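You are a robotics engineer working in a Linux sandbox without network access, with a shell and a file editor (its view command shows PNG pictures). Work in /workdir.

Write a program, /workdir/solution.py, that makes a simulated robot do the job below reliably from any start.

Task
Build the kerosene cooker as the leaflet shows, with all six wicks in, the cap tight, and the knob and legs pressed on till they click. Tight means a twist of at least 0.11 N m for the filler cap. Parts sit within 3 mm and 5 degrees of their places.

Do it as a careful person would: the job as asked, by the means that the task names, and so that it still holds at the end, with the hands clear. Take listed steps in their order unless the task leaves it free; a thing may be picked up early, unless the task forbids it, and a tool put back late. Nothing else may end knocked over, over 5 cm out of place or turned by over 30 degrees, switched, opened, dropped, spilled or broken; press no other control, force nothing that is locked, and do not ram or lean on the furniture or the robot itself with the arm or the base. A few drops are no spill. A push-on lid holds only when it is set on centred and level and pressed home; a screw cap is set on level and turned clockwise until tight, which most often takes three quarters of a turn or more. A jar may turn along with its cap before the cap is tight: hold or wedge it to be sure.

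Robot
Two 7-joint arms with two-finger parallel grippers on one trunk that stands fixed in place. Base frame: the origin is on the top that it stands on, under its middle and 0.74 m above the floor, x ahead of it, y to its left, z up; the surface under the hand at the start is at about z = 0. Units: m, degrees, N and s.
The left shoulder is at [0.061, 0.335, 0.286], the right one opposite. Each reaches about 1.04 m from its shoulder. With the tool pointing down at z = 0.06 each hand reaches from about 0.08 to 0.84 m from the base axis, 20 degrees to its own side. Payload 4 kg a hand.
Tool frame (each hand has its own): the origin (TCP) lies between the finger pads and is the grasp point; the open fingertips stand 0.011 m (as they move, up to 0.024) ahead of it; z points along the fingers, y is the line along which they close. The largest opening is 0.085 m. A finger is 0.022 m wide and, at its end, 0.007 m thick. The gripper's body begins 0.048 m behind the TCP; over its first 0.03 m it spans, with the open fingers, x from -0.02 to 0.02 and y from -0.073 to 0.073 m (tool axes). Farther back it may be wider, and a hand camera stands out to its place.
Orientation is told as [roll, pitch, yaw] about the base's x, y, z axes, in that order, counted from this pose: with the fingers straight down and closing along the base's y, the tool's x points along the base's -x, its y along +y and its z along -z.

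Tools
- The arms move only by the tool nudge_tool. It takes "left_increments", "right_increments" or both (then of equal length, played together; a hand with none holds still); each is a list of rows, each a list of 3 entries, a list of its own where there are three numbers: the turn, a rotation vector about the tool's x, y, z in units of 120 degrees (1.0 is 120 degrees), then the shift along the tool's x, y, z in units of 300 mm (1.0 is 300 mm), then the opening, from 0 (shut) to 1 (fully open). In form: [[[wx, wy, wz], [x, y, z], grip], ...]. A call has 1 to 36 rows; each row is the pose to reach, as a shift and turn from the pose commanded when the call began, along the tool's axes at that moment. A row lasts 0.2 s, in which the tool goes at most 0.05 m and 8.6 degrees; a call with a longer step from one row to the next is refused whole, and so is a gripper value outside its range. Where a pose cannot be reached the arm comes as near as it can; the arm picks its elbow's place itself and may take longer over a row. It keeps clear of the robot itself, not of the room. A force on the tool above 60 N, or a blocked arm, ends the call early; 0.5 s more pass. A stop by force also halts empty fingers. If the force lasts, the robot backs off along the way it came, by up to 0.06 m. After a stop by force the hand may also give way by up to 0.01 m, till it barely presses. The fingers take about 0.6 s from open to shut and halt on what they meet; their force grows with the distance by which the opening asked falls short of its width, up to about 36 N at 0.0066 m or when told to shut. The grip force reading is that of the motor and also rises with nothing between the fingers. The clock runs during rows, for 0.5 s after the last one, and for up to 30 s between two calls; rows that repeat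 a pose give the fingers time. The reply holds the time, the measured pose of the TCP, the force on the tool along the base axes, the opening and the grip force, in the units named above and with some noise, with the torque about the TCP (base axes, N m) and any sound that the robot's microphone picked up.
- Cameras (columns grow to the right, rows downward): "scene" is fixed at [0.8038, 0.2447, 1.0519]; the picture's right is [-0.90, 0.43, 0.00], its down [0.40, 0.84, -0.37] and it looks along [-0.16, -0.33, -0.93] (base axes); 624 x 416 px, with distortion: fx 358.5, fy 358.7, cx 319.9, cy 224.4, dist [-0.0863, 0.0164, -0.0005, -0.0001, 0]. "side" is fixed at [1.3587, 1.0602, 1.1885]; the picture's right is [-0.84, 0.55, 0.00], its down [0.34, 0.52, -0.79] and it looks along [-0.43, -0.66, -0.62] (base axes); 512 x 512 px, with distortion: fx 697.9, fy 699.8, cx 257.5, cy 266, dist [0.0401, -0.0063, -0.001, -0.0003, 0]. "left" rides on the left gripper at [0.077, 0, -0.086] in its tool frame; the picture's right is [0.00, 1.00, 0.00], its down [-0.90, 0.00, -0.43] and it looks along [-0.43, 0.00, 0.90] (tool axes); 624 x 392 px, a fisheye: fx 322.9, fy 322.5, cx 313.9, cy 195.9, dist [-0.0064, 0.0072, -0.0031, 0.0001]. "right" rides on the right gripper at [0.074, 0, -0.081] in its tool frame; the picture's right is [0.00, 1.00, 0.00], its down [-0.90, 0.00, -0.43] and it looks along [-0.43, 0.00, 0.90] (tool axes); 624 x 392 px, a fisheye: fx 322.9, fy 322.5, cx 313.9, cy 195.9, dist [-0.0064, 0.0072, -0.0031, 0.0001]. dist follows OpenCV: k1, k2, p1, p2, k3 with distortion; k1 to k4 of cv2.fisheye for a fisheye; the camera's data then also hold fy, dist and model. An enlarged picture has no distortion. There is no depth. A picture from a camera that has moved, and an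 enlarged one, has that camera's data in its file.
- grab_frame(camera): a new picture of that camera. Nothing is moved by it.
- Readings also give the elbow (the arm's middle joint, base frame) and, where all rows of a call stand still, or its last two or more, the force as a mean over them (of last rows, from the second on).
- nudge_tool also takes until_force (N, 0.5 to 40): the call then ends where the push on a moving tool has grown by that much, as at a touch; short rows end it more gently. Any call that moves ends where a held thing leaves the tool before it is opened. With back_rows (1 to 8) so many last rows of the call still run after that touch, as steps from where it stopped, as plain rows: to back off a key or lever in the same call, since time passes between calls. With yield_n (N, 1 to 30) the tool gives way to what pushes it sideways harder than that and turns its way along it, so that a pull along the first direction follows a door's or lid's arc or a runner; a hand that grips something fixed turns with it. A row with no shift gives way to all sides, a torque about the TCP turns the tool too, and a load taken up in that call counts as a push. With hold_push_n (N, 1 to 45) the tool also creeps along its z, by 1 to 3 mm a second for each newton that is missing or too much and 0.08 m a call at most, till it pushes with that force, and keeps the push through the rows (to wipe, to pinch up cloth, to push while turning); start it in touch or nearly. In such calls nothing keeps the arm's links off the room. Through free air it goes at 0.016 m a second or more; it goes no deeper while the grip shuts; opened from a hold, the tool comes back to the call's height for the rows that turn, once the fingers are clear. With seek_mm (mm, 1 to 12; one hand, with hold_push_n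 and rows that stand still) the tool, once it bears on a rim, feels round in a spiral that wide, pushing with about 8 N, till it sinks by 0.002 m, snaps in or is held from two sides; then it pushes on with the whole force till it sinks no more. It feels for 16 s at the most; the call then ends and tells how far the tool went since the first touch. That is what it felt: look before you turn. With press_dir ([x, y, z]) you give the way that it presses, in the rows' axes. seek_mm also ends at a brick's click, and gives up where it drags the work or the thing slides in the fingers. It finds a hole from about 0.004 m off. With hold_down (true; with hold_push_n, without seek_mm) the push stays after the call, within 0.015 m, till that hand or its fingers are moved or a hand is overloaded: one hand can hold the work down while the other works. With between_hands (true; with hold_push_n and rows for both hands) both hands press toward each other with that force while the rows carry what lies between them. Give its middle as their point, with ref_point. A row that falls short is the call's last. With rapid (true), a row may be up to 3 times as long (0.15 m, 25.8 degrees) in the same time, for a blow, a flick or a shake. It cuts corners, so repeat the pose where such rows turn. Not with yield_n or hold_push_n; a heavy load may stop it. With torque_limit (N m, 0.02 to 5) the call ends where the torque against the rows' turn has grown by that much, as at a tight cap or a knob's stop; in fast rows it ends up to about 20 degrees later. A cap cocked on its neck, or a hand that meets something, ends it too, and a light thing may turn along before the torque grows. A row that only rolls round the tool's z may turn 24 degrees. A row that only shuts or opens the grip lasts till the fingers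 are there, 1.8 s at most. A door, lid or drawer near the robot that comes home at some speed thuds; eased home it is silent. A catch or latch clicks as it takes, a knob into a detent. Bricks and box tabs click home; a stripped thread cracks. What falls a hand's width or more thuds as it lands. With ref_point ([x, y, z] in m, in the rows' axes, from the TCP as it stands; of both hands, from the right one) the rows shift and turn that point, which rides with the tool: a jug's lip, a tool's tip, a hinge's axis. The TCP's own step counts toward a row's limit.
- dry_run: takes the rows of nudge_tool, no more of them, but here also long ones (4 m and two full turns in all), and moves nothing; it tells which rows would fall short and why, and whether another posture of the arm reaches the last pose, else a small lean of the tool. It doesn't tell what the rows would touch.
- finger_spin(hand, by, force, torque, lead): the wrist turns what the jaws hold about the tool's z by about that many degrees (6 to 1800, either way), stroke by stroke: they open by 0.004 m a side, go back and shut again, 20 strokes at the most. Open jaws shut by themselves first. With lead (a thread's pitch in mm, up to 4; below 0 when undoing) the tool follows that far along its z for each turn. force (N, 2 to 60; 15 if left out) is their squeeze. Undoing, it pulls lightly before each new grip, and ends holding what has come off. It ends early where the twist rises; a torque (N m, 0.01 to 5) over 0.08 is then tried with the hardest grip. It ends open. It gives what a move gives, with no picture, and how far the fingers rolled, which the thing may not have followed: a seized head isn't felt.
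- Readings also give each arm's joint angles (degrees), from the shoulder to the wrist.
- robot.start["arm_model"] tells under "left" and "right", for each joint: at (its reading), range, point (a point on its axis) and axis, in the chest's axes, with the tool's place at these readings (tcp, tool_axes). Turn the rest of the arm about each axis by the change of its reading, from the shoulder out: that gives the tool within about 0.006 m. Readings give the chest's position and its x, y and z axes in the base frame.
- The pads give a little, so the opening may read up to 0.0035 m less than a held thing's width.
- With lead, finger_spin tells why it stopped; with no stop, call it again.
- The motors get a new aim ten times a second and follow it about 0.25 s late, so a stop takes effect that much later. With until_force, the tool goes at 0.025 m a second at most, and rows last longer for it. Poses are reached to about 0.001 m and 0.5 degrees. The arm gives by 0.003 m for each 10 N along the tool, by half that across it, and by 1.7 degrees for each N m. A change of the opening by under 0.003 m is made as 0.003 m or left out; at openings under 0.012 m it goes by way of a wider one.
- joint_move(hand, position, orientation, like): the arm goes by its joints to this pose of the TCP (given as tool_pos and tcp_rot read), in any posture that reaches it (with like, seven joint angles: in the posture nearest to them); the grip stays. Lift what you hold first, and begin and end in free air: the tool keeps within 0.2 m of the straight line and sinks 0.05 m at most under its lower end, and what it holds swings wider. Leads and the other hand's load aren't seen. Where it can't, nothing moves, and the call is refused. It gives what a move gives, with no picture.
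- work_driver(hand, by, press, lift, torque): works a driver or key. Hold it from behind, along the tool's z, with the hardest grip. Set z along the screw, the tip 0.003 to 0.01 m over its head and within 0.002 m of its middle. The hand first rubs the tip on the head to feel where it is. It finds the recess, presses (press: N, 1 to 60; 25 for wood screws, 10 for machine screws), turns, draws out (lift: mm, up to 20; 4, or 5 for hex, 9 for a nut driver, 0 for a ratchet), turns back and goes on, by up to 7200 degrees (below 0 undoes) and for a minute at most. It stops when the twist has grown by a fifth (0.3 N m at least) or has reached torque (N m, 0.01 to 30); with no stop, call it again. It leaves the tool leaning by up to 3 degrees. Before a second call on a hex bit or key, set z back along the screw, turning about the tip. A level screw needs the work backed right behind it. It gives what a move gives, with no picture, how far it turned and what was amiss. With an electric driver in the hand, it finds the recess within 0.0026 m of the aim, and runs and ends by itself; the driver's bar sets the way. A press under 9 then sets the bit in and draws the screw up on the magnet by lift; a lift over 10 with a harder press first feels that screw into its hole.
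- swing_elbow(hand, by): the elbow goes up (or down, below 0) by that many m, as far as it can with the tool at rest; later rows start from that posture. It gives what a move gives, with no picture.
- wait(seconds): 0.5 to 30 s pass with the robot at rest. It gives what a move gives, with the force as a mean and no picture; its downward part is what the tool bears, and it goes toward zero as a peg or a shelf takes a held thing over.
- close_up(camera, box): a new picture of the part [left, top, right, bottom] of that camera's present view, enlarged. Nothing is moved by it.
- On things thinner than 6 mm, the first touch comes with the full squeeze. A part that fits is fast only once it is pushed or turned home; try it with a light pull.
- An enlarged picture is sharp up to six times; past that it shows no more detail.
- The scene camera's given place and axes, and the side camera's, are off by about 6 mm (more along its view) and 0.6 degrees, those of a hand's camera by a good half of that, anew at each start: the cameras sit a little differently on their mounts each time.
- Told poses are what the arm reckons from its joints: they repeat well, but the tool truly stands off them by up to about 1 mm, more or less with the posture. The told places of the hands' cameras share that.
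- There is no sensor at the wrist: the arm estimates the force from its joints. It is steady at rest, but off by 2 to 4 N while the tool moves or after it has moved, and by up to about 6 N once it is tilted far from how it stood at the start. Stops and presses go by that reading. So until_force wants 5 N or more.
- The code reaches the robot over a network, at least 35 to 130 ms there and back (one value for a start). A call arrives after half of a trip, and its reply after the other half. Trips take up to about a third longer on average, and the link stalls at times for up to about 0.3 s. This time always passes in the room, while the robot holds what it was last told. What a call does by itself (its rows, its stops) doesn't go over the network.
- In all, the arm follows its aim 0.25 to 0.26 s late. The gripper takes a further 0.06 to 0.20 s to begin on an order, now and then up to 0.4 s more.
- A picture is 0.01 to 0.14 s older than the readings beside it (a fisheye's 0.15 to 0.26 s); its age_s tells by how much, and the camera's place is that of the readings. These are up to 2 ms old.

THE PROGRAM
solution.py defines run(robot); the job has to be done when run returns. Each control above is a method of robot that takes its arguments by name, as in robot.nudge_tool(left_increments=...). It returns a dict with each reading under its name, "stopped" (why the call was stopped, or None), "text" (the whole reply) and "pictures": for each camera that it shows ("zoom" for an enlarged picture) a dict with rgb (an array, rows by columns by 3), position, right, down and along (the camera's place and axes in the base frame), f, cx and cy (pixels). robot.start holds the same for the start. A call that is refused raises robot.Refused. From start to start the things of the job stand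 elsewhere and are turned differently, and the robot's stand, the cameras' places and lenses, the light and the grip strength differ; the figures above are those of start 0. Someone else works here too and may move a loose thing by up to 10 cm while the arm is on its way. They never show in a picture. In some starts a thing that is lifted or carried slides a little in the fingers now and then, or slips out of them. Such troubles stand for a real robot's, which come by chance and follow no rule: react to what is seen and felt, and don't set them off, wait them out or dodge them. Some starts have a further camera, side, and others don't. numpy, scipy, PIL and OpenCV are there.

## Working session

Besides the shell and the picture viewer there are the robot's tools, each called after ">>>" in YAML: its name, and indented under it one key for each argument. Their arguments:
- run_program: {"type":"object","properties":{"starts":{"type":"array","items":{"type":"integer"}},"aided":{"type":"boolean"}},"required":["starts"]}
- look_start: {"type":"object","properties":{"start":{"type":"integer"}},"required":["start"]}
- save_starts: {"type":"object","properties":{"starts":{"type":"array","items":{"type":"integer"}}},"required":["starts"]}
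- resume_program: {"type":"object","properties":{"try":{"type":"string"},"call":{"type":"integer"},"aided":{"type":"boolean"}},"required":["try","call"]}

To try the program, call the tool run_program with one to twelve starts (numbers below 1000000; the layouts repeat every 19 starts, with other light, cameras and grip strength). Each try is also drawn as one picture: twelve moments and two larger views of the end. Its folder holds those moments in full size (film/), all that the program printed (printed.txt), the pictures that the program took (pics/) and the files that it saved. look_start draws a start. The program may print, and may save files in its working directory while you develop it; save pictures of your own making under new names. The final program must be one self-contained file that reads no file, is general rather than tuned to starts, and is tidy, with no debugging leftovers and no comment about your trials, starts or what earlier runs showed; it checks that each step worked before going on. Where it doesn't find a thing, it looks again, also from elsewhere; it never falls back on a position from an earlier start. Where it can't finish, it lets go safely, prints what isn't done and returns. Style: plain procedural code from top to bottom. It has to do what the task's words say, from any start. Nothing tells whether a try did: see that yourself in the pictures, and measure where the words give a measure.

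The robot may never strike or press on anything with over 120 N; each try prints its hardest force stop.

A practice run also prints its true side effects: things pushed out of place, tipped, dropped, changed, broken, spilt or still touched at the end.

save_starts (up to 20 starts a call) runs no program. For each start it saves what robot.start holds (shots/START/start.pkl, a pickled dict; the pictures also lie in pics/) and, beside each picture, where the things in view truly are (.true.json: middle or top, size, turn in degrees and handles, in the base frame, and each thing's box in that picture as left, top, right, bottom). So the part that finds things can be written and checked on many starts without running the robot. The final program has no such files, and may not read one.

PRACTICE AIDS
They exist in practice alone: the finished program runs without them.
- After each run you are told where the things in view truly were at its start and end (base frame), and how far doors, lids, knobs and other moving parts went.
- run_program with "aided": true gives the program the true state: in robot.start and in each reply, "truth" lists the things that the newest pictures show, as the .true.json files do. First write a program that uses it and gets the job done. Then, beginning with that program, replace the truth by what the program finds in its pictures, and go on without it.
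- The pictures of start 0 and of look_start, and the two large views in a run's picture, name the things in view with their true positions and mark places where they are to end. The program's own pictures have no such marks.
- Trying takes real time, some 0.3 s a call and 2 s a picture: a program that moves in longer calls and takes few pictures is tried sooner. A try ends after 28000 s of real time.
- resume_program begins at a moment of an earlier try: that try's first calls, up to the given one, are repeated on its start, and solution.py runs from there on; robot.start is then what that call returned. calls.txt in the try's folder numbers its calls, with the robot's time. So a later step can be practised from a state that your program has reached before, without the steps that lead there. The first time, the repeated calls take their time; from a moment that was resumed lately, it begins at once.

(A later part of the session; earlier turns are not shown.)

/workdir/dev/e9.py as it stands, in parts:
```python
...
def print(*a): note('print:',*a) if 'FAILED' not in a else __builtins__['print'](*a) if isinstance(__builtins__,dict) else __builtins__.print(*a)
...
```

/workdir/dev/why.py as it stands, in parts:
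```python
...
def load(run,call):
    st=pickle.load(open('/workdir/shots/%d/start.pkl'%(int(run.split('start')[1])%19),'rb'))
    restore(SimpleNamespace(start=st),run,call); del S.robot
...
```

View /tmp/a.png

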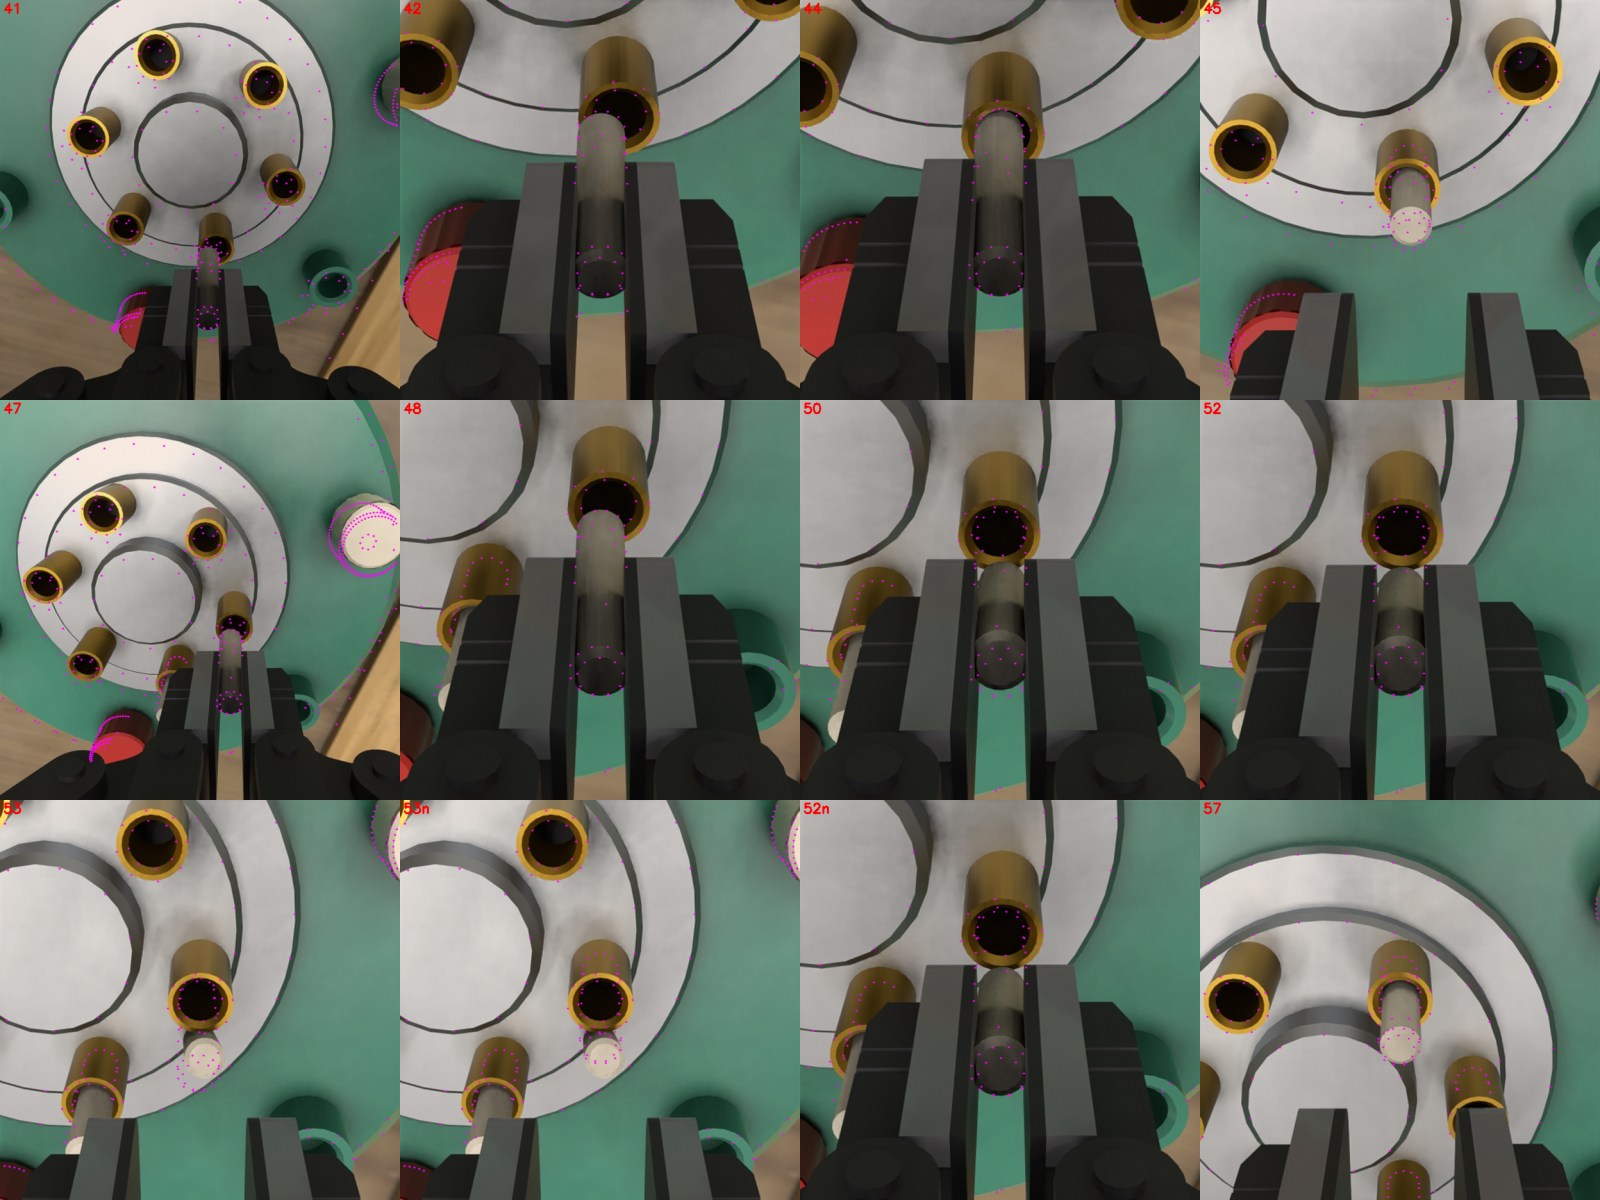

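```bash
cd /workdir; cat dev/src/20_shapes.py dev/src/30_vision.py
```

```text
# ---------------------------------------------------------------- the things' shapes, in mm

def shape(radius, height, circles=(), walls=(), solids=(), lines=(), colour=None, face=(), grain=0.15, raised=0):
    """circles: (r, z, x, y) edges; walls: (r, z0, z1, x, y) cylinders whose sides show;
    solids: (r_in, r_out, z0, z1, x, y) tubes that hide and obstruct; lines: straight edges;
    face: points that should show the named colour; grain: how far ribs make the edges stray;
    raised: how much higher up than the thing itself its outline shows."""
    def table(rows, width):
        return np.array([list(row) + [0] * (width - len(row)) for row in rows], float).reshape(-1, width) * MM
    return SimpleNamespace(radius=radius * MM, height=height * MM, circles=table(circles, 4),
                           walls=table(walls, 5), solids=table(solids, 6), lines=table(lines, 6),
                           colour=colour, face=table(face, 3), grain=grain * MM, raised=raised * MM)


def around(radius, z, count):
    return [(*polar(radius, 360 * k / count), z) for k in range(count)]


def polygon(corners):
    return [(*a, *b) for a, b in zip(corners, corners[1:] + corners[:1])]


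def tube_shape(outer, inner, height, colour=None, face=()):
    return shape(outer, height, [(outer, height), (inner + 0.5, height), (outer, 0), (inner + 0.5, 0)],
                 [(outer, 0, height)], [(inner, outer, 0, height)], colour=colour, face=face)


TUBES = [polar(34, 30 + 60 * k) for k in range(6)]
SOCKETS = [polar(85, 60 + 120 * k) for k in range(3)]
NECK = polar(85, 0)
SPINDLE = polar(85, 120)
FINS = (0, 120, 240)
TANK_LEVELS = ((103, 55), (56, 61.5), (42.7, 67.5), (20.7, 79.5))

SHAPES = {
    "tank": shape(
        105, 87,
        [(100, 55), (105, 50), (54.6, 61), (41, 67), (18.5, 79), (9.1, 65, *NECK), (6.3, 65, *NECK),
         (2.8, 73.2, *SPINDLE)]
        + [(r, z, *at) for at in TUBES for r, z in ((6.8, 87), (4.6, 85.6))]
        + [(r, 71.1, *at) for at in SOCKETS for r in (10.5, 8)],
        [(4, 56, 71.5, *SPINDLE), (9.1, 56, 65, *NECK)],
        [(0, 105, 0, 50), (0, 100, 50, 55), (0, 56, 55, 60), (0, 42.7, 60, 66), (0, 20.7, 66, 77.5),
         (0, 9.1, 55, 65, *NECK), (0, 4, 55, 72, *SPINDLE)]
        + [(5.7, 6.8, 66, 87, *at) for at in TUBES] + [(6.5, 10.5, 55, 71, *at) for at in SOCKETS],
        colour="green", face=around(68, 55, 12)),
    "board": shape(205, 9, lines=polygon([(150, 140, 9), (-150, 140, 9), (-150, -140, 9), (150, -140, 9)]),
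                   colour="bright", face=[(x, y, 9) for x in (-135, 0, 135) for y in (-125, 0, 125)]),
    "leaflet": shape(270, 253, lines=polygon([(0, 215, 0), (0, -215, 0), (-160, -215, 253), (-160, 215, 253)]),
                     colour="white", face=[(-160 * k, y, 253 * k) for k in (0.04, 0.35, 0.65, 0.9)
                                           for y in (-205, -100, 0, 100, 205)]),
    "cap": shape(13.1, 17, [(12, 17.1), (13, 16.1), (13.1, 0), (9.6, 0)], [(13.1, 0, 16)],
                 [(9.6, 13.1, 0, 16), (0, 13.1, 14, 16)], colour="red", face=around(6, 12, 3) + around(6, 5, 3),
                 grain=0.28),
    "knob": shape(11.5, 18, [(10.5, 18.1), (11.5, 17), (11.6, 0), (5.1, 0)], [(11.5, 0, 17)],
                  [(0, 11.4, 0, 17)], colour="white", face=around(4, 11, 5), grain=0.28),
    "wick": shape(4, 40, [(2.93, 40), (3.92, 38.9), (3.92, 0.8)], [(3.92, 1, 39)], [(0, 3.9, 0.8, 39)],
                  colour="white", face=[(0, 0, z) for z in (20, 27, 33, 37, 39)]),
    "small sleeve": tube_shape(24.45, 21.5, 65),
    "wide sleeve": tube_shape(46.55, 43.6, 75),
    "spreader": shape(29, 26, [(6, 26.1), (7.45, 24.6), (28.5, 10.1), (28.9, 7.3), (20.5, 0)], [(7.45, 11, 24.5)],
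                      [(0, 29, 7, 9.7), (0, 20.5, 0, 7), (0, 7.4, 10, 24.5)]),
    "shield": tube_shape(60.2, 57.4, 100, colour="dark", face=around(59, 80, 8)),
    "leg": shape(6, 121, [(1.9, 121), (5.75, 108), (5.9, 0.6)], [(6, 1, 108), (3.3, 109, 118.5)],
                 [(0, 6, 0.8, 108), (0, 3.3, 108, 119)]),
    "lying leg": shape(6, 121, [(1.5, 119.5), (4.4, 1.5)], [(4.4, 2, 107), (2.3, 109, 119)], [(0, 4.3, 2, 107)],
                       colour="bright", face=[(0, 0, z) for z in range(3, 119, 9)], grain=0.8, raised=2),
    "ring": shape(
        96, 27, [(77.9, 4), (64, 4), (63.9, 0)] + [(r, 4, *at) for at in SOCKETS for r in (11, 4.4)],
        solids=[(64.1, 77.5, 0, 4.6)] + [(4.8, 10.8, 0, 4.6, *at) for at in SOCKETS]
        + [(0, 3, 4, 27, *polar(r, fin)) for fin in FINS for r in range(39, 76, 5)],
        lines=[(*apply(turn_z(fin), (37, y, 26.8)), *apply(turn_z(fin), (76, y, 26.8)))
               for fin in FINS for y in (-2.7, 2.7)],
        colour="dark", face=around(70, 4, 12)),
    "ring band": shape(78, 27, [(77.9, 4), (64, 4), (63.9, 0)], solids=[(64.1, 77.5, 0, 4.6)],
                       colour="dark", face=around(70, 4, 12)),
    "cap bore": shape(9.6, 17, [(9.6, 0)]),
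    "knob bore": shape(5.1, 18, [(5.1, 0)], grain=0.28),
    "wick holder": shape(7.5, 16, [(7.5, 16), (5.2, 16), (7.5, 0)], [(7.5, 0, 16)], [(5.2, 7.5, 0, 16)]),
    "leg holder": shape(10, 25, [(10, 25), (7.4, 25), (10, 0)], [(10, 0, 25)], [(7.4, 10, 0, 25)]),
}
ROWS = {"wick": 40 * (np.arange(6) - 2.5), "leg": 70 * (np.arange(3) - 1.0)}
SHAPES["wick row"] = shape(
    45, 40, [(r, z, 0, y) for y in ROWS["wick"] for r, z in ((3.8, 40), (7.5, 16))],
    [(r, z0, z1, 0, y) for y in ROWS["wick"] for r, z0, z1 in ((4, 16, 40), (7.5, 0, 16))],
    [(0, 7.5, 0, 16, 0, y) for y in ROWS["wick"]])
SHAPES["leg row"] = shape(
    45, 40, [(r, z, 0, y) for y in ROWS["leg"] for r, z in ((6, 108), (10, 25))],
    [(r, z0, z1, 0, y) for y in ROWS["leg"] for r, z0, z1 in ((6, 25, 108), (10, 0, 25))],
    [(0, 10, 0, 25, 0, y) for y in ROWS["leg"]])


def middle_of(kind, T):
    return apply(T, (0, 0, SHAPES[kind].height / 2))


def end_for_end(kind, T):
    return T @ pose(UP * SHAPES[kind].height) @ turn_y(180)


def size_of(kind):
    return np.hypot(SHAPES[kind].radius, SHAPES[kind].height / 2)


def finger_tip(width):
    """How far the fingertips stand ahead of the tool's origin at this opening."""
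    return np.sqrt(0.05715 ** 2 - (width / 2 - 0.0049) ** 2) - 0.0328


def with_mirror_images(boxes):
    return np.array(boxes + [(x0, -y1, z0, x1, -y0, z1) for x0, y0, z0, x1, y1, z1 in boxes])


def hand_boxes(width):
    """The gripper as boxes (low corner, high corner) in the tool frame."""
    half, tip = width / 2 / MM, finger_tip(width) / MM
    finger = [(-11, half, tip - 38, 11, half + 7.5, tip),
              (-8, half + 7, tip - 40, 8, half + 13.5, tip - 6),
              (-16, half - 1, tip - 56, 16, half + 32, tip - 38)]
    body = [(-23, -min(half + 49, 77), tip - 72, 23, min(half + 49, 77), tip - 54),
            (-23, -77, -100, 23, 77, tip - 72),
            (-56, -17, -123, -28, 17, -82),
            (30, -17, -125, 100, 17, -77),
            (-41, -41, -200, 41, 41, -97),
            (30, -51, -166, 80, 51, -137),
            (-49, -49, -355, 49, 49, -200)]
    return np.vstack([with_mirror_images(finger), body]).reshape(-1, 2, 3) * MM


def finger_screen(width):
    """The boxes, in the tool frame, that hide things from the hand's own camera."""
    half, tip = width / 2 / MM, finger_tip(width) / MM
    finger = [(-11.3, half, tip - 38, 11.3, half + 7.5, tip), (-8, half + 7, tip - 40, 8, half + 13.5, tip - 6),
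              (-15, half + 1, tip - 50, 15, half + 17, tip - 38), (-8, half + 15, -70, 8, half + 32, tip - 44),
              (-20, min(half, 25), -70, 20, half + 17, tip - 50), (-8, half + 30, -70, 8, half + 49, tip - 54),
              (-20, 0, -100, 20, 70, -54)]
    return with_mirror_images(finger).reshape(-1, 2, 3) * MM


def outline(kind, T, eye, spacing, fewest=8):
    """Points and tangents, in the thing's own frame, of the edges that it shows to an eye."""
    form = SHAPES[kind]
    eye = apply(inverse(T), eye)
    points, tangents = [], []
    for r, z, x, y in form.circles:
        count = int(np.clip(2 * np.pi * r / spacing, fewest, 72))
        a = (np.arange(count) + 0.5) * 2 * np.pi / count
        points.append(np.c_[x + r * np.cos(a), y + r * np.sin(a), np.full(count, z)])
        tangents.append(np.c_[-np.sin(a), np.cos(a), np.zeros(count)])
    lines = list(form.lines)
    for r, z0, z1, x, y in form.walls:
        away = np.hypot(eye[0] - x, eye[1] - y)
        if away > 1.5 * r:
            for side in (-1, 1):
                dx, dy = polar(r, heading(eye[:2] - (x, y)) + side * np.degrees(np.arccos(r / away)))
                lines.append(np.array([x + dx, y + dy, z0, x + dx, y + dy, z1]))
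    for line in lines:
        run = line[3:] - line[:3]
        count = int(min(np.linalg.norm(np.cross(run, unit(eye - line[:3]))) / spacing, 36))
        points.append(line[:3] + run * ((np.arange(count) + 0.5) / max(count, 1))[:, None])
        tangents.append(np.tile(unit(run), (count, 1)))
    points, tangents = np.vstack(points), np.vstack(tangents)
    free = ~behind_solids(points, eye, form.solids, 0.35 * MM)
    return points[free] + form.raised * T[2, :3], tangents[free]


def behind_solids(points, eye, solids, shrink):
    """Which points are hidden from the eye by upright tubes (all in one frame)."""
    inner, outer, z0, z1, x, y = solids.T[:, :, None]
    ray = eye - points
    rise = np.where(np.abs(ray[:, 2]) < 1e-9, 1e-9, ray[:, 2])
    a, b = (z0 + shrink - points[:, 2]) / rise, (z1 - shrink - points[:, 2]) / rise
    enter, leave = np.maximum(np.minimum(a, b), 0), np.minimum(np.maximum(a, b), 1)
    dx, dy = points[:, 0] - x, points[:, 1] - y
    nearest = -(dx * ray[:, 0] + dy * ray[:, 1]) / (ray[:, 0] ** 2 + ray[:, 1] ** 2 + 1e-12)
    radii = [np.hypot(dx + t * ray[:, 0], dy + t * ray[:, 1])
             for t in (np.clip(nearest, enter, leave), enter, leave)]
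    hollow = (inner > 0) & (np.maximum(radii[1], radii[2]) < inner + shrink)
    return ((enter < leave) & (radii[0] < outer - shrink) & ~hollow).any(axis=0)


def behind_boxes(points, eye, boxes):
    ray = eye - points
    ray = np.where(np.abs(ray) < 1e-9, 1e-9, ray)
    a, b = (boxes[:, None, 0] - points) / ray, (boxes[:, None, 1] - points) / ray
    enter, leave = np.minimum(a, b).max(axis=2), np.maximum(a, b).min(axis=2)
    return (np.maximum(enter, 0) < np.minimum(leave, 1)).any(axis=0)


# ---------------------------------------------------------------- reading pictures

def camera_pose(picture):
    u, _, v = np.linalg.svd(np.c_[picture["right"], picture["down"], picture["along"]])
    return pose(picture["position"], u @ v)


def make_view(camera, picture, tool=None, width=None):
    rgb = picture["rgb"].astype(np.float32)
    told = camera_pose(picture) if tool is None else tool @ S.mount[camera]
    return SimpleNamespace(camera=camera, told=told, f=picture["f"], rgb=rgb, maps={},
                           centre=np.array([picture["cx"], picture["cy"]]), tool=tool, width=width)


def eye_pose(view):
    return view.told @ S.mount_error[view.camera]


def project(view, points):
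    local = apply(inverse(eye_pose(view)), points)
    return local[..., :2] / np.maximum(local[..., 2:], 1e-3) * view.f + view.centre


def pixel_size(view, point):
    return max(apply(inverse(eye_pose(view)), point)[2], 0.02) / view.f


def sample(image, pixels):
    pixels = np.asarray(pixels, np.float32)
    return cv2.remap(image, pixels[..., 0], pixels[..., 1], cv2.INTER_LINEAR, borderMode=cv2.BORDER_CONSTANT)


def gradients(view, blur):
    """Colour gradients along columns and rows, as a share of the brightness nearby."""
    blur = 2 ** (round(2 * np.log2(max(blur, 1))) / 2)
    if blur not in view.maps:
        smooth = cv2.GaussianBlur(view.rgb, (0, 0), blur)
        size = int(12 * blur) | 1
        level = cv2.blur(cv2.blur(smooth, (size, size)), (size, size)) + 20
        view.maps[blur] = [cv2.Sobel(smooth, -1, dx, 1 - dx) * (blur / 8) / level for dx in (1, 0)]
    return view.maps[blur]


def edge_field(view, blur):
    """Per pixel: how surely an edge runs there, times (cos, sin) of twice its normal's angle."""
    key = ("edges", round(2 * np.log2(max(blur, 1))))
    if key not in view.maps:
        gx, gy = gradients(view, blur / 1.4)
        xx, yy, xy = (gx * gx).sum(axis=2), (gy * gy).sum(axis=2), (gx * gy).sum(axis=2)
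        field = np.dstack([xx - yy, 2 * xy]) / (xx + yy + 0.07 ** 2)[..., None]
        view.maps[key] = cv2.GaussianBlur(field, (0, 0), max(blur / 2, 0.5))
    return view.maps[key]


def colour_field(view, colour):
    """Per pixel: how well it shows a colour, from 0 to 1, judged against all but the green tank."""
    if colour not in view.maps:
        log = np.log(cv2.GaussianBlur(view.rgb, (0, 0), 1) + 10)
        some = log[::4, ::4].reshape(-1, 3)
        greenness = some[:, 1] - some[:, 0]
        r, g, b = np.moveaxis(log - np.median(some[greenness <= max(0.2, np.quantile(greenness, 0.1))], axis=0), 2, 0)
        amount = {"red": (r - 2 * g + b - 0.15) / 0.3, "green": (g - r - 0.15) / 0.25,
                  "white": np.minimum((b - 0.1) / 0.3, (b - r + 0.02) / 0.12), "bright": (r - 0.02) / 0.15,
                  "dark": (-r - 0.25) / 0.35}[colour]
        view.maps[colour] = np.clip(amount, 0, 1)
    return view.maps[colour]


def as_seen(kind, T, views):
    """The shape and the pictures to go by. A polished leg that lies mirrors the wood in its flanks;
    only its top shows, as a thinner rod that is bluer than its surroundings."""
    if kind != "leg" or abs(T[2, 2]) > 0.28:
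        return kind, views
    for view in views:
        if "blueness" not in view.maps:
            blueness = 150 * (view.rgb[..., [2] * 3] + 10) / (view.rgb[..., :1] + 10)
            view.maps["blueness"] = SimpleNamespace(**{**vars(view), "rgb": blueness, "maps": {}})
    return "lying leg", [view.maps["blueness"] for view in views]


def in_sight(view, points, others=()):
    """Which points lie in the picture and are hidden neither by the fingers nor by other things."""
    eye = eye_pose(view)[:3, 3]
    pixels = project(view, points)
    free = ((pixels > 3) & (pixels < np.array(view.rgb.shape[1::-1]) - 4)).all(axis=1)
    if view.tool is not None:
        to_tool = inverse(view.tool)
        free &= ~behind_boxes(apply(to_tool, points), apply(to_tool, eye), finger_screen(view.width))
    for kind, T in others:
        to_thing = inverse(T)
        free &= ~behind_solids(apply(to_thing, points), apply(to_thing, eye), SHAPES[kind].solids, 0.1 * MM)
    return free


def edge_normals(view, T, points, tangents):
    pixels = project(view, apply(T, points))
    along = unit(project(view, apply(T, points + 0.2 * MM * tangents)) - pixels)
    return pixels, np.c_[-along[:, 1], along[:, 0]]


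def scan(kind, views, stance, spots, step):
    """Scores, about 0 to 1, for a thing in a pose that is shifted by each of the spots in turn."""
    kind, views = as_seen(kind, stance, views)
    form, scores = SHAPES[kind], np.zeros(len(spots))
    tiles = (spots - spots.min(axis=0)) // max(0.1, 40 * step) @ (1, 100, 10000)
    for tile in np.unique(tiles):
        chosen = tiles == tile
        centre = spots[chosen].mean(axis=0)
        T, offsets = shifted(stance, centre), spots[chosen] - centre
        for view in views:
            eye = eye_pose(view)
            points, tangents = outline(kind, T, eye[:3, 3], max(form.radius, form.height / 2) / 5)
            if len(points) < 4:
                continue
            nx, ny = edge_normals(view, T, points, tangents)[1].T
            wanted = np.c_[nx * nx - ny * ny, 2 * nx * ny].astype(np.float32).ravel()
            field = edge_field(view, step / 2 / pixel_size(view, centre))
            score = look_up(view, field, apply(T, points), offsets).reshape(len(offsets), -1) @ wanted / len(points)
            if form.colour:
                shade = look_up(view, colour_field(view, form.colour), apply(T, form.face), offsets).mean(axis=1)
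                score = score * (0.5 + 0.5 * shade) + 0.15 * shade
            scores[chosen] += score / len(views)
    return scores


def look_up(view, image, points, offsets):
    """An image's values at each point (columns) shifted by each offset (rows)."""
    eye = eye_pose(view)
    x, y, z = (apply(inverse(eye), points).T.astype(np.float32)[:, None]
               + (offsets @ eye[:3, :3]).T.astype(np.float32)[:, :, None])
    scale, (cx, cy) = np.float32(view.f) / np.maximum(z, 1e-3), view.centre.astype(np.float32)
    return cv2.remap(image, x * scale + cx, y * scale + cy, cv2.INTER_LINEAR)


def best_matches(kind, views, stances, spots, step, count=1, apart=0.0):
    """The best-scoring (score, pose) pairs; with apart, no two of them nearer than that. The spots
    are the same for all the stances, or a list with an array for each."""
    found, best = [], []
    for stance, places in zip(stances, spots if isinstance(spots, list) else [spots] * len(stances)):
        scores = scan(kind, views, stance, places, step)
        for _ in range(count):
            k = scores.argmax()
            found.append((scores[k], stance, places[k]))
            scores[np.linalg.norm(places - places[k], axis=1) < max(apart, 3 * step)] = -1
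    for score, stance, place in sorted(found, key=lambda match: -match[0]):
        if len(best) < count and all(np.linalg.norm(place - other) >= apart for _, _, other in best):
            best.append((score, stance, place))
    return [(score, shifted(stance, place)) for score, stance, place in best]


def match_edges(kind, T, view, scale, others):
    """Pairs each visible outline point with the nearest clear edge across it."""
    form = SHAPES[kind]
    points, tangents = outline(kind, T, eye_pose(view)[:3, 3], max(form.radius, form.height / 2) / 16, 20)
    free = in_sight(view, apply(T, points), others)
    points, tangents = points[free], tangents[free]
    if len(points) < 6:
        return None
    pixels, normals = edge_normals(view, T, points, tangents)
    blur = max(scale / pixel_size(view, middle_of(kind, T)), 1)
    reach = np.linspace(-5, 5, 21) * blur
    line = pixels[:, None] + normals[:, None] * reach[:, None]
    gx, gy = (sample(g, line) for g in gradients(view, blur))
    nx, ny = normals.T[:, :, None, None]
    across, along = np.linalg.norm(gx * nx + gy * ny, axis=2), np.linalg.norm(gx * ny - gy * nx, axis=2)
    before, here, after = across[:, :-2], across[:, 1:-1], across[:, 2:]
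    sure = (here >= before) * (here > after) * (here > 1.8 * along[:, 1:-1]) * here ** 2 / (here ** 2 + 0.035 ** 2)
    row, best = np.arange(len(points)), (sure * np.exp(-(reach[1:-1] / blur) ** 2 / 18)).argmax(axis=1)
    before, here, after = before[row, best], here[row, best], after[row, best]
    offset = reach[best + 1] + blur / 4 * np.clip((after - before) / (2 * here - before - after + 1e-9), -1, 1)
    return SimpleNamespace(view=view, points=points, normals=normals, edges=pixels + normals * offset[:, None],
                           offset=offset, sure=sure[row, best], blur=blur)


def fit(kind, start, views, spread, frame=None, others=(), coarse=0.8 * MM):
    """Moves a thing's outline onto the pictures' edges. spread tells how far the start pose may be
    off, in mm along and degrees about the axes of frame. Of several views each may be a little out
    of place itself. Returns the pose and the share of its outline that lies on an edge."""
    kind, views = as_seen(kind, start, views)
    frame = pose(middle_of(kind, start), start[:3, :3]) if frame is None else frame
    in_frame = inverse(frame) @ start
    spread = np.array(spread) * np.repeat([MM, np.radians(1)], 3)
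    plays = [eye_pose(view)[:3, :2] * MM * (len(views) > 1) for view in views]

    def moved(x):
        T = frame @ pose(x[:3] * spread[:3]) @ turn_by(x[3:6] * spread[3:]) @ in_frame
        return T, [shifted(T, play @ shift) for play, shift in zip(plays, x[6:].reshape(-1, 2))]

    def match_all(x, scale):
        return [match_edges(kind, T, view, scale, others) for T, view in zip(moved(x)[1], views)]

    def misses(x, matches):
        return np.concatenate([((project(m.view, apply(T, m.points)) - m.edges) * m.normals).sum(axis=1)
                               for T, m in zip(moved(x)[1], matches) if m])

    finest = max(min(pixel_size(view, middle_of(kind, start)) for view in views), SHAPES[kind].grain - 0.3 * MM)
    scales = [coarse / 2 ** k for k in range(6) if coarse / 2 ** k > 1.3 * finest] + [finest]
    x = np.zeros(6 + 2 * len(views))
    ones = np.eye(len(x))
    for scale in np.repeat(scales, 3):
        matches = match_all(x, scale)
        if not any(matches):
            return start, 0.0
        blur = np.concatenate([np.full(len(m.sure), m.blur) for m in matches if m])
        worth = np.concatenate([m.sure * min(1, 60 / len(m.sure)) / (0.7 * m.blur) ** 2 for m in matches if m])
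        miss = misses(x, matches)
        slope = np.stack([(misses(x + 1e-3 * e, matches) - miss) / 1e-3 for e in ones], axis=1)
        change = np.zeros(len(x))
        for width in (4, 2.5, 1.6, 1.6):
            weight = worth / (1 + ((miss + slope @ change) / (width * blur)) ** 2) ** 2
            change = -np.linalg.solve(slope.T * weight @ slope + ones, slope.T * weight @ miss + x)
        x += change
    hits = [m.sure * np.exp(-(m.offset / (1.6 * m.blur)) ** 2) for m in match_all(x, SHAPES[kind].grain) if m]
    return moved(x)[0], float(sum(map(np.sum, hits)) / max(sum(map(len, hits)), 20))
```

```bash
cd /workdir; cat > dev/stats.py <<'E'
import sys,glob,re,collections,numpy as np
pat=sys.argv[1]
seat=collections.defaultdict(list); load=collections.defaultdict(list); low=collections.defaultdict(list)
for f in sorted(glob.glob('/workdir/runs/%s/notes.txt'%pat)):
    cur=None
    for l in open(f):
        t=l.split('] ',1)[1]
        m=re.match(r'take ([a-z ]+?)( \d)? (left|right)',t)
        if m: cur=m.group(1)
        m=re.match(r'seat ([a-z ]+?)( \d)? ([\d.]+) \[(.*)\] ([\d.]+)',t)
        if m: seat[m.group(1)].append((float(m.group(3)),*map(float,m.group(4).split()),float(m.group(5)),f.split('/')[-2],l.split(']')[0]))
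        m=re.match(r'load ([\d.]+) .* loose ([\d.]+)',t)
        if m: load[cur].append((max(float(m.group(1)),float(m.group(2))),f.split('/')[-2],l.split(']')[0]))
        m=re.match(r'lowered \[(.*?)\] (\w+)',t)
        if m: low[cur].append((*map(float,m.group(1).split()),m.group(2),f.split('/')[-2],l.split(']')[0]))
for k,v in seat.items():
    s=np.array([x[:5] for x in v]); print('SEAT',k,len(v),'share',np.round(np.percentile(s[:,0],[0,5,25,50]),2),'z',np.round(np.percentile(s[:,3],[0,5,50,95,100]),1),'tilt',np.round(np.percentile(s[:,4],[50,95,100]),1), [x[5:] for x in sorted(v)[:2]])
for k,v in load.items():
    s=np.array([x[0] for x in v]); print('LOAD',k,len(v),np.round(np.percentile(s,[0,5,25,50]),2),sorted(v)[:3])
for k,v in low.items():
    print('LOW',k,len(v),'stopped',[(x[:3],x[4][4:],x[5].split()[0]) for x in v if x[3]=='True' and k not in('leg',)][:8], 'n stopped',sum(x[3]=='True' for x in v))
E
python3 dev/stats.py '02[01]_*' | cut -c1-420
```

```text
SEAT knob 16 share [0.55 0.57 0.67 0.7 ] z [-5.8 -2.3 -0.1  4.2  4.7] tilt [0.7 2.  2.6] [('021_start22', '[54 t136 r292 v16'), ('020_start12', '[71 t181 r333 v21')]
SEAT cap 16 share [0.07 0.44 0.7  0.77] z [-2.7 -1.4  0.3  2.3  3.6] tilt [1.  2.9 3.6] [('021_start19', '[71 t254 r490 v20'), ('021_start21', '[131 t395 r720 v39')]
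SEAT wick 94 share [0.35 0.56 0.62 0.64] z [-2.8 -1.  -0.   1.2  3.3] tilt [0.3 0.8 1.7] [('021_start21', '[179 t474 r933 v53'), ('021_start19', '[118 t333 r638 v34')]
SEAT small sleeve 14 share [0.72 0.77 0.83 0.86] z [-0.2  0.1  0.5  0.6  0.7] tilt [0.2 0.3 0.4] [('021_start20', '[171 t434 r962 v48'), ('020_start10', '[267 t628 r1151 v79')]
SEAT wide sleeve 16 share [0.88 0.88 0.91 0.93] z [-0.4 -0.3  0.2  1.   1.1] tilt [0.1 0.3 0.4] [('020_start12', '[227 t537 r989 v64'), ('021_start20', '[185 t460 r1034 v52')]
SEAT spreader 16 share [0.1  0.11 0.84 0.86] z [-1.5 -0.8  0.   1.3  2.8] tilt [0.2 0.5 0.7] [('020_start8', '[228 t543 r1032 v64'), ('020_start8', '[231 t548 r1043 v66')]
SEAT shield 16 share [0.49 0.73 0.84 0.85] z [-1.  -0.8  0.1  1.1  2.5] tilt [0.1 0.9 2.3] [('020_start4', '[619 t1710 r3691 v173'), ('020_start0', '[284 t638 r1229 v80')]
SEAT leg 45 share [0.09 0.29 0.8  0.88] z [-1.8 -1.6  0.6  4.  10.3] tilt [0.3 0.6 1.2] [('020_start4', '[686 t1889 r4046 v191'), ('020_start4', '[689 t1894 r4056 v193')]
SEAT ring 30 share [0.32 0.37 0.74 0.78] z [-6.5 -6.4 -0.4  2.3  3. ] tilt [2.1 5.1 5.2] [('020_start0', '[395 t886 r1724 v109'), ('020_start10', '[467 t1047 r1927 v140')]
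LOAD knob 21 [0.68 0.72 0.74 0.76] [(0.683, '021_start19', '[41 t114 r240 v15'), (0.721, '021_start25', '[46 t131 r276 v17'), (0.724, '021_start21', '[89 t231 r425 v31')]
LOAD cap 22 [0.67 0.7  0.74 0.76] [(0.667, '021_start23', '[66 t184 r367 v20'), (0.699, '021_start28', '[69 t218 r409 v20'), (0.7, '021_start25', '[81 t200 r397 v24')]
LOAD wick 100 [0.46 0.55 0.66 0.69] [(0.465, '021_start21', '[167 t455 r880 v50'), (0.469, '021_start21', '[174 t467 r915 v52'), (0.511, '020_start12', '[103 t301 r579 v30')]
LOAD small sleeve 14 [0.62 0.65 0.68 0.71] [(0.615, '021_start20', '[166 t426 r938 v47'), (0.672, '021_start21', '[262 t628 r1306 v77'), (0.674, '020_start12', '[190 t448 r820 v54')]
LOAD wide sleeve 50 [0.16 0.61 0.8  0.82] [(0.156, '021_start19', '[190 t449 r921 v55'), (0.219, '021_start19', '[184 t442 r894 v53'), (0.522, '021_start19', '[238 t664 r1464 v74')]
LOAD spreader 15 [0.68 0.69 0.7  0.75] [(0.676, '021_start19', '[267 t715 r1568 v83'), (0.694, '021_start28', '[232 t572 r1174 v64'), (0.696, '021_start22', '[196 t438 r883 v55')]
LOAD shield 17 [0.8  0.8  0.82 0.83] [(0.797, '020_start4', '[612 t1680 r3631 v172'), (0.798, '021_start21', '[319 t733 r1561 v94'), (0.803, '020_start4', '[606 t1666 r3605 v170')]
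LOAD leg 44 [0.42 0.62 0.7  0.73] [(0.425, '020_start4', '[672 t1862 r3984 v189'), (0.558, '020_start8', '[268 t666 r1278 v79'), (0.62, '020_start12', '[360 t867 r1604 v102')]
LOAD ring 22 [0.69 0.75 0.78 0.8 ] [(0.691, '020_start4', '[882 t2373 r4949 v267'), (0.752, '021_start23', '[293 t671 r1492 v79'), (0.763, '021_start21', '[405 t899 r1941 v115')]
LOW wick 95 stopped [((-0.7, -0.0, 0.5), 'start0', '[129'), ((-0.6, -2.5, 17.6), 'start12', '[99'), ((-2.2, 1.3, -0.3), 'start4', '[104'), ((-0.5, 0.3, -0.2), 'start8', '[143'), ((-1.1, 1.0, 0.4), 'start19', '[157'), ((-0.5, 0.5, -0.0), 'start20', '[126'), ((3.2, -1.5, 20.0), 'start21', '[142'), ((-2.1, -2.4, 17.6), 'start21', '[163')] n stopped 13
LOW small sleeve 14 stopped [] n stopped 0
LOW wide sleeve 50 stopped [((1.8, -1.8, 7.9), 'start4', '[302'), ((1.6, -1.8, 8.0), 'start4', '[316'), ((0.6, 0.1, 11.4), 'start4', '[342'), ((1.3, 0.1, 11.9), 'start4', '[356'), ((1.4, -0.2, 11.9), 'start4', '[382'), ((1.1, -0.5, 12.5), 'start4', '[396'), ((1.3, 2.1, 7.0), 'start4', '[422'), ((2.2, -0.1, 9.8), 'start4', '[436')] n stopped 15
LOW spreader 15 stopped [] n stopped 0
LOW shield 17 stopped [((2.2, 0.4, 8.5), 'start4', '[608')] n stopped 1
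LOW leg 44 stopped [] n stopped 0
LOW ring 22 stopped [] n stopped 0
LOW knob 5 stopped [] n stopped 0
LOW cap 4 stopped [] n stopped 0
```

```bash
cd /workdir; python3 dev/stats.py '021_*' | cut -c1-420; for s in 19 20 21 22 23 24 25 26 27 28; do echo "== $s"; grep -E "again:|dropped|stopped:|find tank|second look" runs/021_start$s/notes.txt | cut -c1-170; done
```

```text
SEAT knob 10 share [0.55 0.59 0.67 0.7 ] z [-5.8 -3.6  0.   3.8  4. ] tilt [0.8 2.2 2.6] [('021_start22', '[54 t136 r292 v16'), ('021_start24', '[51 t139 r278 v16')]
SEAT cap 10 share [0.07 0.29 0.77 0.78] z [-2.7 -1.9  0.7  2.8  3.6] tilt [0.7 2.5 3.6] [('021_start19', '[71 t254 r490 v20'), ('021_start21', '[131 t395 r720 v39')]
SEAT wick 60 share [0.35 0.54 0.61 0.64] z [-2.8 -0.7  0.1  1.6  3.3] tilt [0.3 1.  1.7] [('021_start21', '[179 t474 r933 v53'), ('021_start19', '[118 t333 r638 v34')]
SEAT small sleeve 10 share [0.72 0.76 0.83 0.86] z [0.2 0.3 0.5 0.7 0.7] tilt [0.2 0.3 0.3] [('021_start20', '[171 t434 r962 v48'), ('021_start21', '[267 t636 r1330 v78')]
SEAT wide sleeve 10 share [0.88 0.88 0.91 0.94] z [-0.4 -0.3  0.1  0.4  0.4] tilt [0.2 0.3 0.3] [('021_start20', '[185 t460 r1034 v52'), ('021_start19', '[243 t676 r1488 v75')]
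SEAT spreader 10 share [0.81 0.83 0.85 0.87] z [-0.5 -0.5 -0.2  0.5  0.8] tilt [0.2 0.4 0.4] [('021_start26', '[199 t466 r914 v56'), ('021_start19', '[272 t722 r1585 v84')]
SEAT shield 10 share [0.83 0.83 0.84 0.88] z [-1.  -0.9  0.1  0.5  0.6] tilt [0.1 0.2 0.2] [('021_start19', '[286 t752 r1654 v88'), ('021_start21', '[324 t745 r1589 v95')]
SEAT leg 30 share [0.75 0.77 0.84 0.88] z [-1.8 -1.6  0.6  3.2  4.2] tilt [0.2 0.6 1.1] [('021_start25', '[266 t592 r1292 v73'), ('021_start27', '[263 t590 r1278 v72')]
SEAT ring 10 share [0.74 0.76 0.78 0.82] z [0.3 0.4 1.  1.8 2.2] tilt [0.2 0.4 0.4] [('021_start27', '[300 t658 r1448 v80'), ('021_start25', '[302 t661 r1470 v81')]
LOAD knob 13 [0.68 0.71 0.74 0.75] [(0.683, '021_start19', '[41 t114 r240 v15'), (0.721, '021_start25', '[46 t131 r276 v17'), (0.724, '021_start21', '[89 t231 r425 v31')]
LOAD cap 14 [0.67 0.69 0.72 0.76] [(0.667, '021_start23', '[66 t184 r367 v20'), (0.699, '021_start28', '[69 t218 r409 v20'), (0.7, '021_start25', '[81 t200 r397 v24')]
LOAD wick 65 [0.46 0.59 0.69 0.71] [(0.465, '021_start21', '[167 t455 r880 v50'), (0.469, '021_start21', '[174 t467 r915 v52'), (0.548, '021_start20', '[94 t301 r656 v27')]
LOAD small sleeve 10 [0.62 0.64 0.68 0.7 ] [(0.615, '021_start20', '[166 t426 r938 v47'), (0.672, '021_start21', '[262 t628 r1306 v77'), (0.677, '021_start25', '[184 t440 r866 v52')]
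LOAD wide sleeve 12 [0.16 0.19 0.71 0.81] [(0.156, '021_start19', '[190 t449 r921 v55'), (0.219, '021_start19', '[184 t442 r894 v53'), (0.522, '021_start19', '[238 t664 r1464 v74')]
LOAD spreader 10 [0.68 0.68 0.7  0.71] [(0.676, '021_start19', '[267 t715 r1568 v83'), (0.694, '021_start28', '[232 t572 r1174 v64'), (0.696, '021_start22', '[196 t438 r883 v55')]
LOAD shield 10 [0.8  0.81 0.82 0.83] [(0.798, '021_start21', '[319 t733 r1561 v94'), (0.818, '021_start25', '[226 t513 r1065 v64'), (0.818, '021_start27', '[221 t499 r1040 v63')]
LOAD leg 30 [0.63 0.67 0.72 0.74] [(0.627, '021_start27', '[257 t579 r1244 v71'), (0.669, '021_start20', '[258 t597 r1419 v71'), (0.682, '021_start25', '[240 t543 r1148 v68')]
LOAD ring 10 [0.75 0.76 0.77 0.8 ] [(0.752, '021_start23', '[293 t671 r1492 v79'), (0.763, '021_start21', '[405 t899 r1941 v115'), (0.771, '021_start28', '[318 t742 r1586 v84')]
LOW wick 61 stopped [((-1.1, 1.0, 0.4), 'start19', '[157'), ((-0.5, 0.5, -0.0), 'start20', '[126'), ((3.2, -1.5, 20.0), 'start21', '[142'), ((-2.1, -2.4, 17.6), 'start21', '[163'), ((-0.2, 0.3, 0.2), 'start23', '[170'), ((0.1, -0.2, -0.6), 'start25', '[115'), ((-0.4, 0.3, -0.8), 'start27', '[82'), ((-0.2, 0.4, 18.6), 'start27', '[96')] n stopped 9
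LOW small sleeve 10 stopped [] n stopped 0
LOW wide sleeve 12 stopped [((0.8, 1.4, 61.7), 'start19', '[186'), ((1.1, -0.9, 51.9), 'start19', '[192')] n stopped 2
LOW spreader 10 stopped [] n stopped 0
LOW shield 10 stopped [] n stopped 0
LOW leg 30 stopped [] n stopped 0
LOW ring 10 stopped [] n stopped 0
LOW knob 3 stopped [] n stopped 0
LOW cap 3 stopped [] n stopped 0
== 19
[82 t277 r532 v23] find tank 0.618 [599.6 -57.8 -0.5] tilt 0.0 hd 124 yaw 159.6
[194 t477 r1001 v55] dropped wide sleeve [601.1 -58.1 38.9] tilt 0.9 hd 156 yaw 163.0
[194 t477 r1001 v55] again: the wide sleeve is not where it was
[250 t688 r1508 v76] again: the spreader is not where it was
== 20
== 21
[46 t134 r262 v16] again: the knob is not where it was
[75 t202 r375 v26] again: the knob has been set down for a new grip
[93 t238 r435 v31] again: the knob has been set down for a new grip
[214 t533 r1070 v62] dropped wick 5 [584.7 94.2 83.0] tilt 0.3 hd -85 yaw 25.2
[214 t533 r1070 v62] again: the wick 5 is not where it was
[302 t701 r1487 v87] dropped shield [526.9 -246.1 142.3] tilt 0.9 hd -6 yaw 125.1
[302 t701 r1487 v87] again: the shield is not where it was
[388 t867 r1867 v108] dropped ring [515.2 247.2 157.9] tilt 0.3 hd 164 yaw 121.5
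[388 t867 r1867 v108] again: the ring is not where it was
== 22
== 23
[70 t191 r379 v20] again: the cap has been set down for a new grip
== 24
[59 t156 r299 v17] again: the cap is not where it was
[85 t220 r421 v26] find tank 0.696 [518.0 -60.9 -0.2] tilt 0.0 hd 145 yaw 1.9
== 25
[50 t138 r287 v17] again: the knob has been set down for a new grip
== 26
== 27
== 28
[73 t225 r420 v20] again: the cap has been set down for a new grip
[92 t265 r482 v25] again: the cap has been set down for a new grip
```

```bash
cd /workdir; sed -n '/take cap/,/take wick 1/p' runs/021_start19/notes.txt | cut -c1-200; sed -n '/take wide sleeve/,/seat spreader/p' runs/021_start19/notes.txt | cut -c1-200
```

```text
[54 t150 r293 v16] take cap right lean 0 True cost 0.962
[56 t152 r298 v17] bore cap 1 0.008 0.883
[56 t152 r298 v17] look cap 0.798 [673.1 -254.2 9.0] tilt 0.1 hd 77 yaw -176.7 [-0.1  1.2  0. ]
[59 t157 r305 v17] gripped 25.7 27.0 [ 0.2 -0.4  0.9]
[62 t162 r317 v18] tank 0.825 [609.2 -58.9 0.5] tilt 0.0 hd 90 yaw 159.2 [1.6 1.2 0.5]
[63 t162 r319 v19] load 0.772 [ 0.3  0.1 -0.2] 0.178 loose 0.773 [ 0.3  0.1 -0.3] 0.19
[66 t183 r363 v19] felt [-6.5  1.   2.4] None [-0.007, 0.0013, -0.0008] 
[67 t240 r466 v19] spin the twist at the wrist rose to the torque asked for 672.0  [-6.4  0.7 -1.2]
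[68 t252 r484 v19] spin the twist at the wrist rose to the torque asked for 673.0  [-6.4  0.9 -1.2]
[71 t254 r490 v20] seat cap 0.071 [-0.1 -0.1 -2.7] 0.247
[71 t254 r490 v20] take wick 1 left lean 0 True cost 0.651
[175 t428 r851 v50] take wide sleeve right lean 0 True cost 1.632
[177 t431 r860 v51] look wide sleeve 0.794 [557.8 -289.6 9.6] tilt 0.2 hd 116 yaw 121.5 [1.7 0.  0.6]
[180 t437 r871 v51] gripped 4.1 23.6 [ 0.3  0.5 -0.4]
[183 t442 r889 v52] tank 0.778 [602.4 -57.2 0.5] tilt 0.0 hd 162 yaw 159.5 [0.2 0.2 0.1]
[184 t442 r894 v53] load 0.13 [-1.  -0.3  0. ] 0.725 loose 0.219 [-6.6 -2.7  4.3] 6.02
[186 t446 r906 v53] lowered [ 0.8  1.4 61.7] True [-0.2, -1.7, 0.6] 
[189 t449 r916 v54] tank 0.741 [602.3 -57.3 0.5] tilt 0.0 hd 142 yaw 159.5 [-0.1 -0.1  0. ]
[190 t449 r921 v55] load 0.123 [ 1.1 -0.2 -0.1] 1.236 loose 0.156 [12.7 -1.8 12.4] 12.179
[192 t453 r931 v55] lowered [ 1.1 -0.9 51.9] True [1.2, -4.2, 0.8] 
[194 t477 r1001 v55] dropped wide sleeve [601.1 -58.1 38.9] tilt 0.9 hd 156 yaw 163.0
[194 t477 r1001 v55] again: the wide sleeve is not where it was
[198 t483 r1045 v57] find wide sleeve 0.285 [596.4 -75.8 106.3] tilt 56.3 hd -91 yaw 89.0
[202 t516 r1105 v59] examine wide sleeve 0.048 0.125 [588.9 -88.5 137.1] tilt 67.9 hd -60 yaw 120.3
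[202 t516 r1105 v59] find wide sleeve 0.263 [571.2 -37.4 160.6] tilt 56.3 hd -91 yaw 89.5
[206 t528 r1134 v61] examine wide sleeve 0.084 0.163 [592.7 -61.4 91.6] tilt 12.5 hd 158 yaw 159.7
[206 t528 r1134 v61] find wide sleeve 0.241 [576.1 -43.6 155.4] tilt 56.3 hd -91 yaw 92.2
[210 t541 r1190 v63] find wide sleeve 0.201 [491.3 -300.4 55.7] tilt 90.3 hd 88 yaw -91.6
[210 t541 r1190 v63] find wide sleeve 0.181 [476.2 -87.6 81.7] tilt 56.0 hd -91 yaw 88.9
[210 t541 r1190 v63] find wide sleeve 0.162 [524.9 -275.5 55.6] tilt 90.1 hd -1 yaw 178.6
[216 t584 r1302 v65] find wide sleeve 0.49 [392.0 171.4 86.5] tilt 66.6 hd -177 yaw 1.8
[220 t622 r1367 v67] examine wide sleeve 0.088 0.179 [398.6 179.1 46.5] tilt 89.8 hd -170 yaw -170.3
[220 t622 r1367 v67] find wide sleeve 0.483 [391.6 171.2 85.9] tilt 66.6 hd -177 yaw 4.8
[220 t622 r1367 v67] find wide sleeve 0.414 [391.4 180.6 86.5] tilt 66.6 hd -177 yaw 0.7
[225 t639 r1403 v69] find wide sleeve 0.835 [573.2 -329.5 9.0] tilt 0.0 hd 120 yaw -0.0
[229 t650 r1424 v71] examine wide sleeve 0.746 0.836 [572.8 -328.8 8.9] tilt 0.2 hd 142 yaw 0.0
[229 t650 r1425 v71] take wide sleeve right lean 0 True cost 1.603
[231 t654 r1434 v72] look wide sleeve 0.778 [573.2 -329.4 9.2] tilt 0.3 hd 137 yaw -143.5 [ 0.3 -0.5  0.3]
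[234 t660 r1446 v72] gripped 4.1 23.4 [0.2 0.2 0.2]
[237 t664 r1460 v73] tank 0.771 [602.9 -57.4 0.6] tilt 0.0 hd 167 yaw 159.5 [ 0.5 -0.1  0.1]
[238 t664 r1464 v74] load 0.504 [-1.4 -0.1  1.3] 0.514 loose 0.522 [-1.4  0.1  1.4] 0.306
[240 t673 r1481 v74] lowered [-0.4 -1.  -1.2] False [-0.1, -1.5, 0.6] 
[243 t676 r1488 v75] seat wide sleeve 0.882 [-0.3 -0.9 -0.4] 0.32
[243 t676 r1488 v75] take spreader right lean 0 True cost 0.481
[245 t680 r1497 v76] look spreader 0.821 [673.5 -368.6 9.2] tilt 0.2 hd 127 yaw -88.3 [1.  1.2 0.2]
[248 t685 r1504 v76] gripped 0.0 21.5 [ 0.8 -0.3  0.8]
[250 t688 r1508 v76] again: the spreader is not where it was
[254 t693 r1520 v78] find spreader 0.729 [621.6 -393.3 8.9] tilt 0.0 hd 114 yaw 0.0
[258 t700 r1535 v80] examine spreader 0.751 0.852 [621.9 -392.5 9.3] tilt 0.4 hd 153 yaw -0.0
[258 t700 r1535 v80] take spreader right lean 0 True cost 0.572
[260 t704 r1542 v81] look spreader 0.842 [621.7 -392.3 9.3] tilt 0.3 hd 119 yaw -102.2 [-0.3  0.2 -0. ]
[263 t709 r1549 v81] gripped 14.9 26.4 [ 0.3 -0.2 -0.1]
[266 t715 r1566 v82] tank 0.793 [602.5 -57.2 0.1] tilt 0.0 hd 152 yaw 159.5 [-0.4  0.2 -0.5]
[267 t715 r1568 v83] load 0.676 [-0.  -0.   0.1] 0.117 loose 0.676 [-0.  -0.   0.1] 0.116
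[269 t720 r1577 v83] lowered [0.7 0.3 0.2] False [-0.6, -0.9, 3.1] 
[272 t722 r1585 v84] seat spreader 0.849 [0.9 0.2 0.8] 0.361
```

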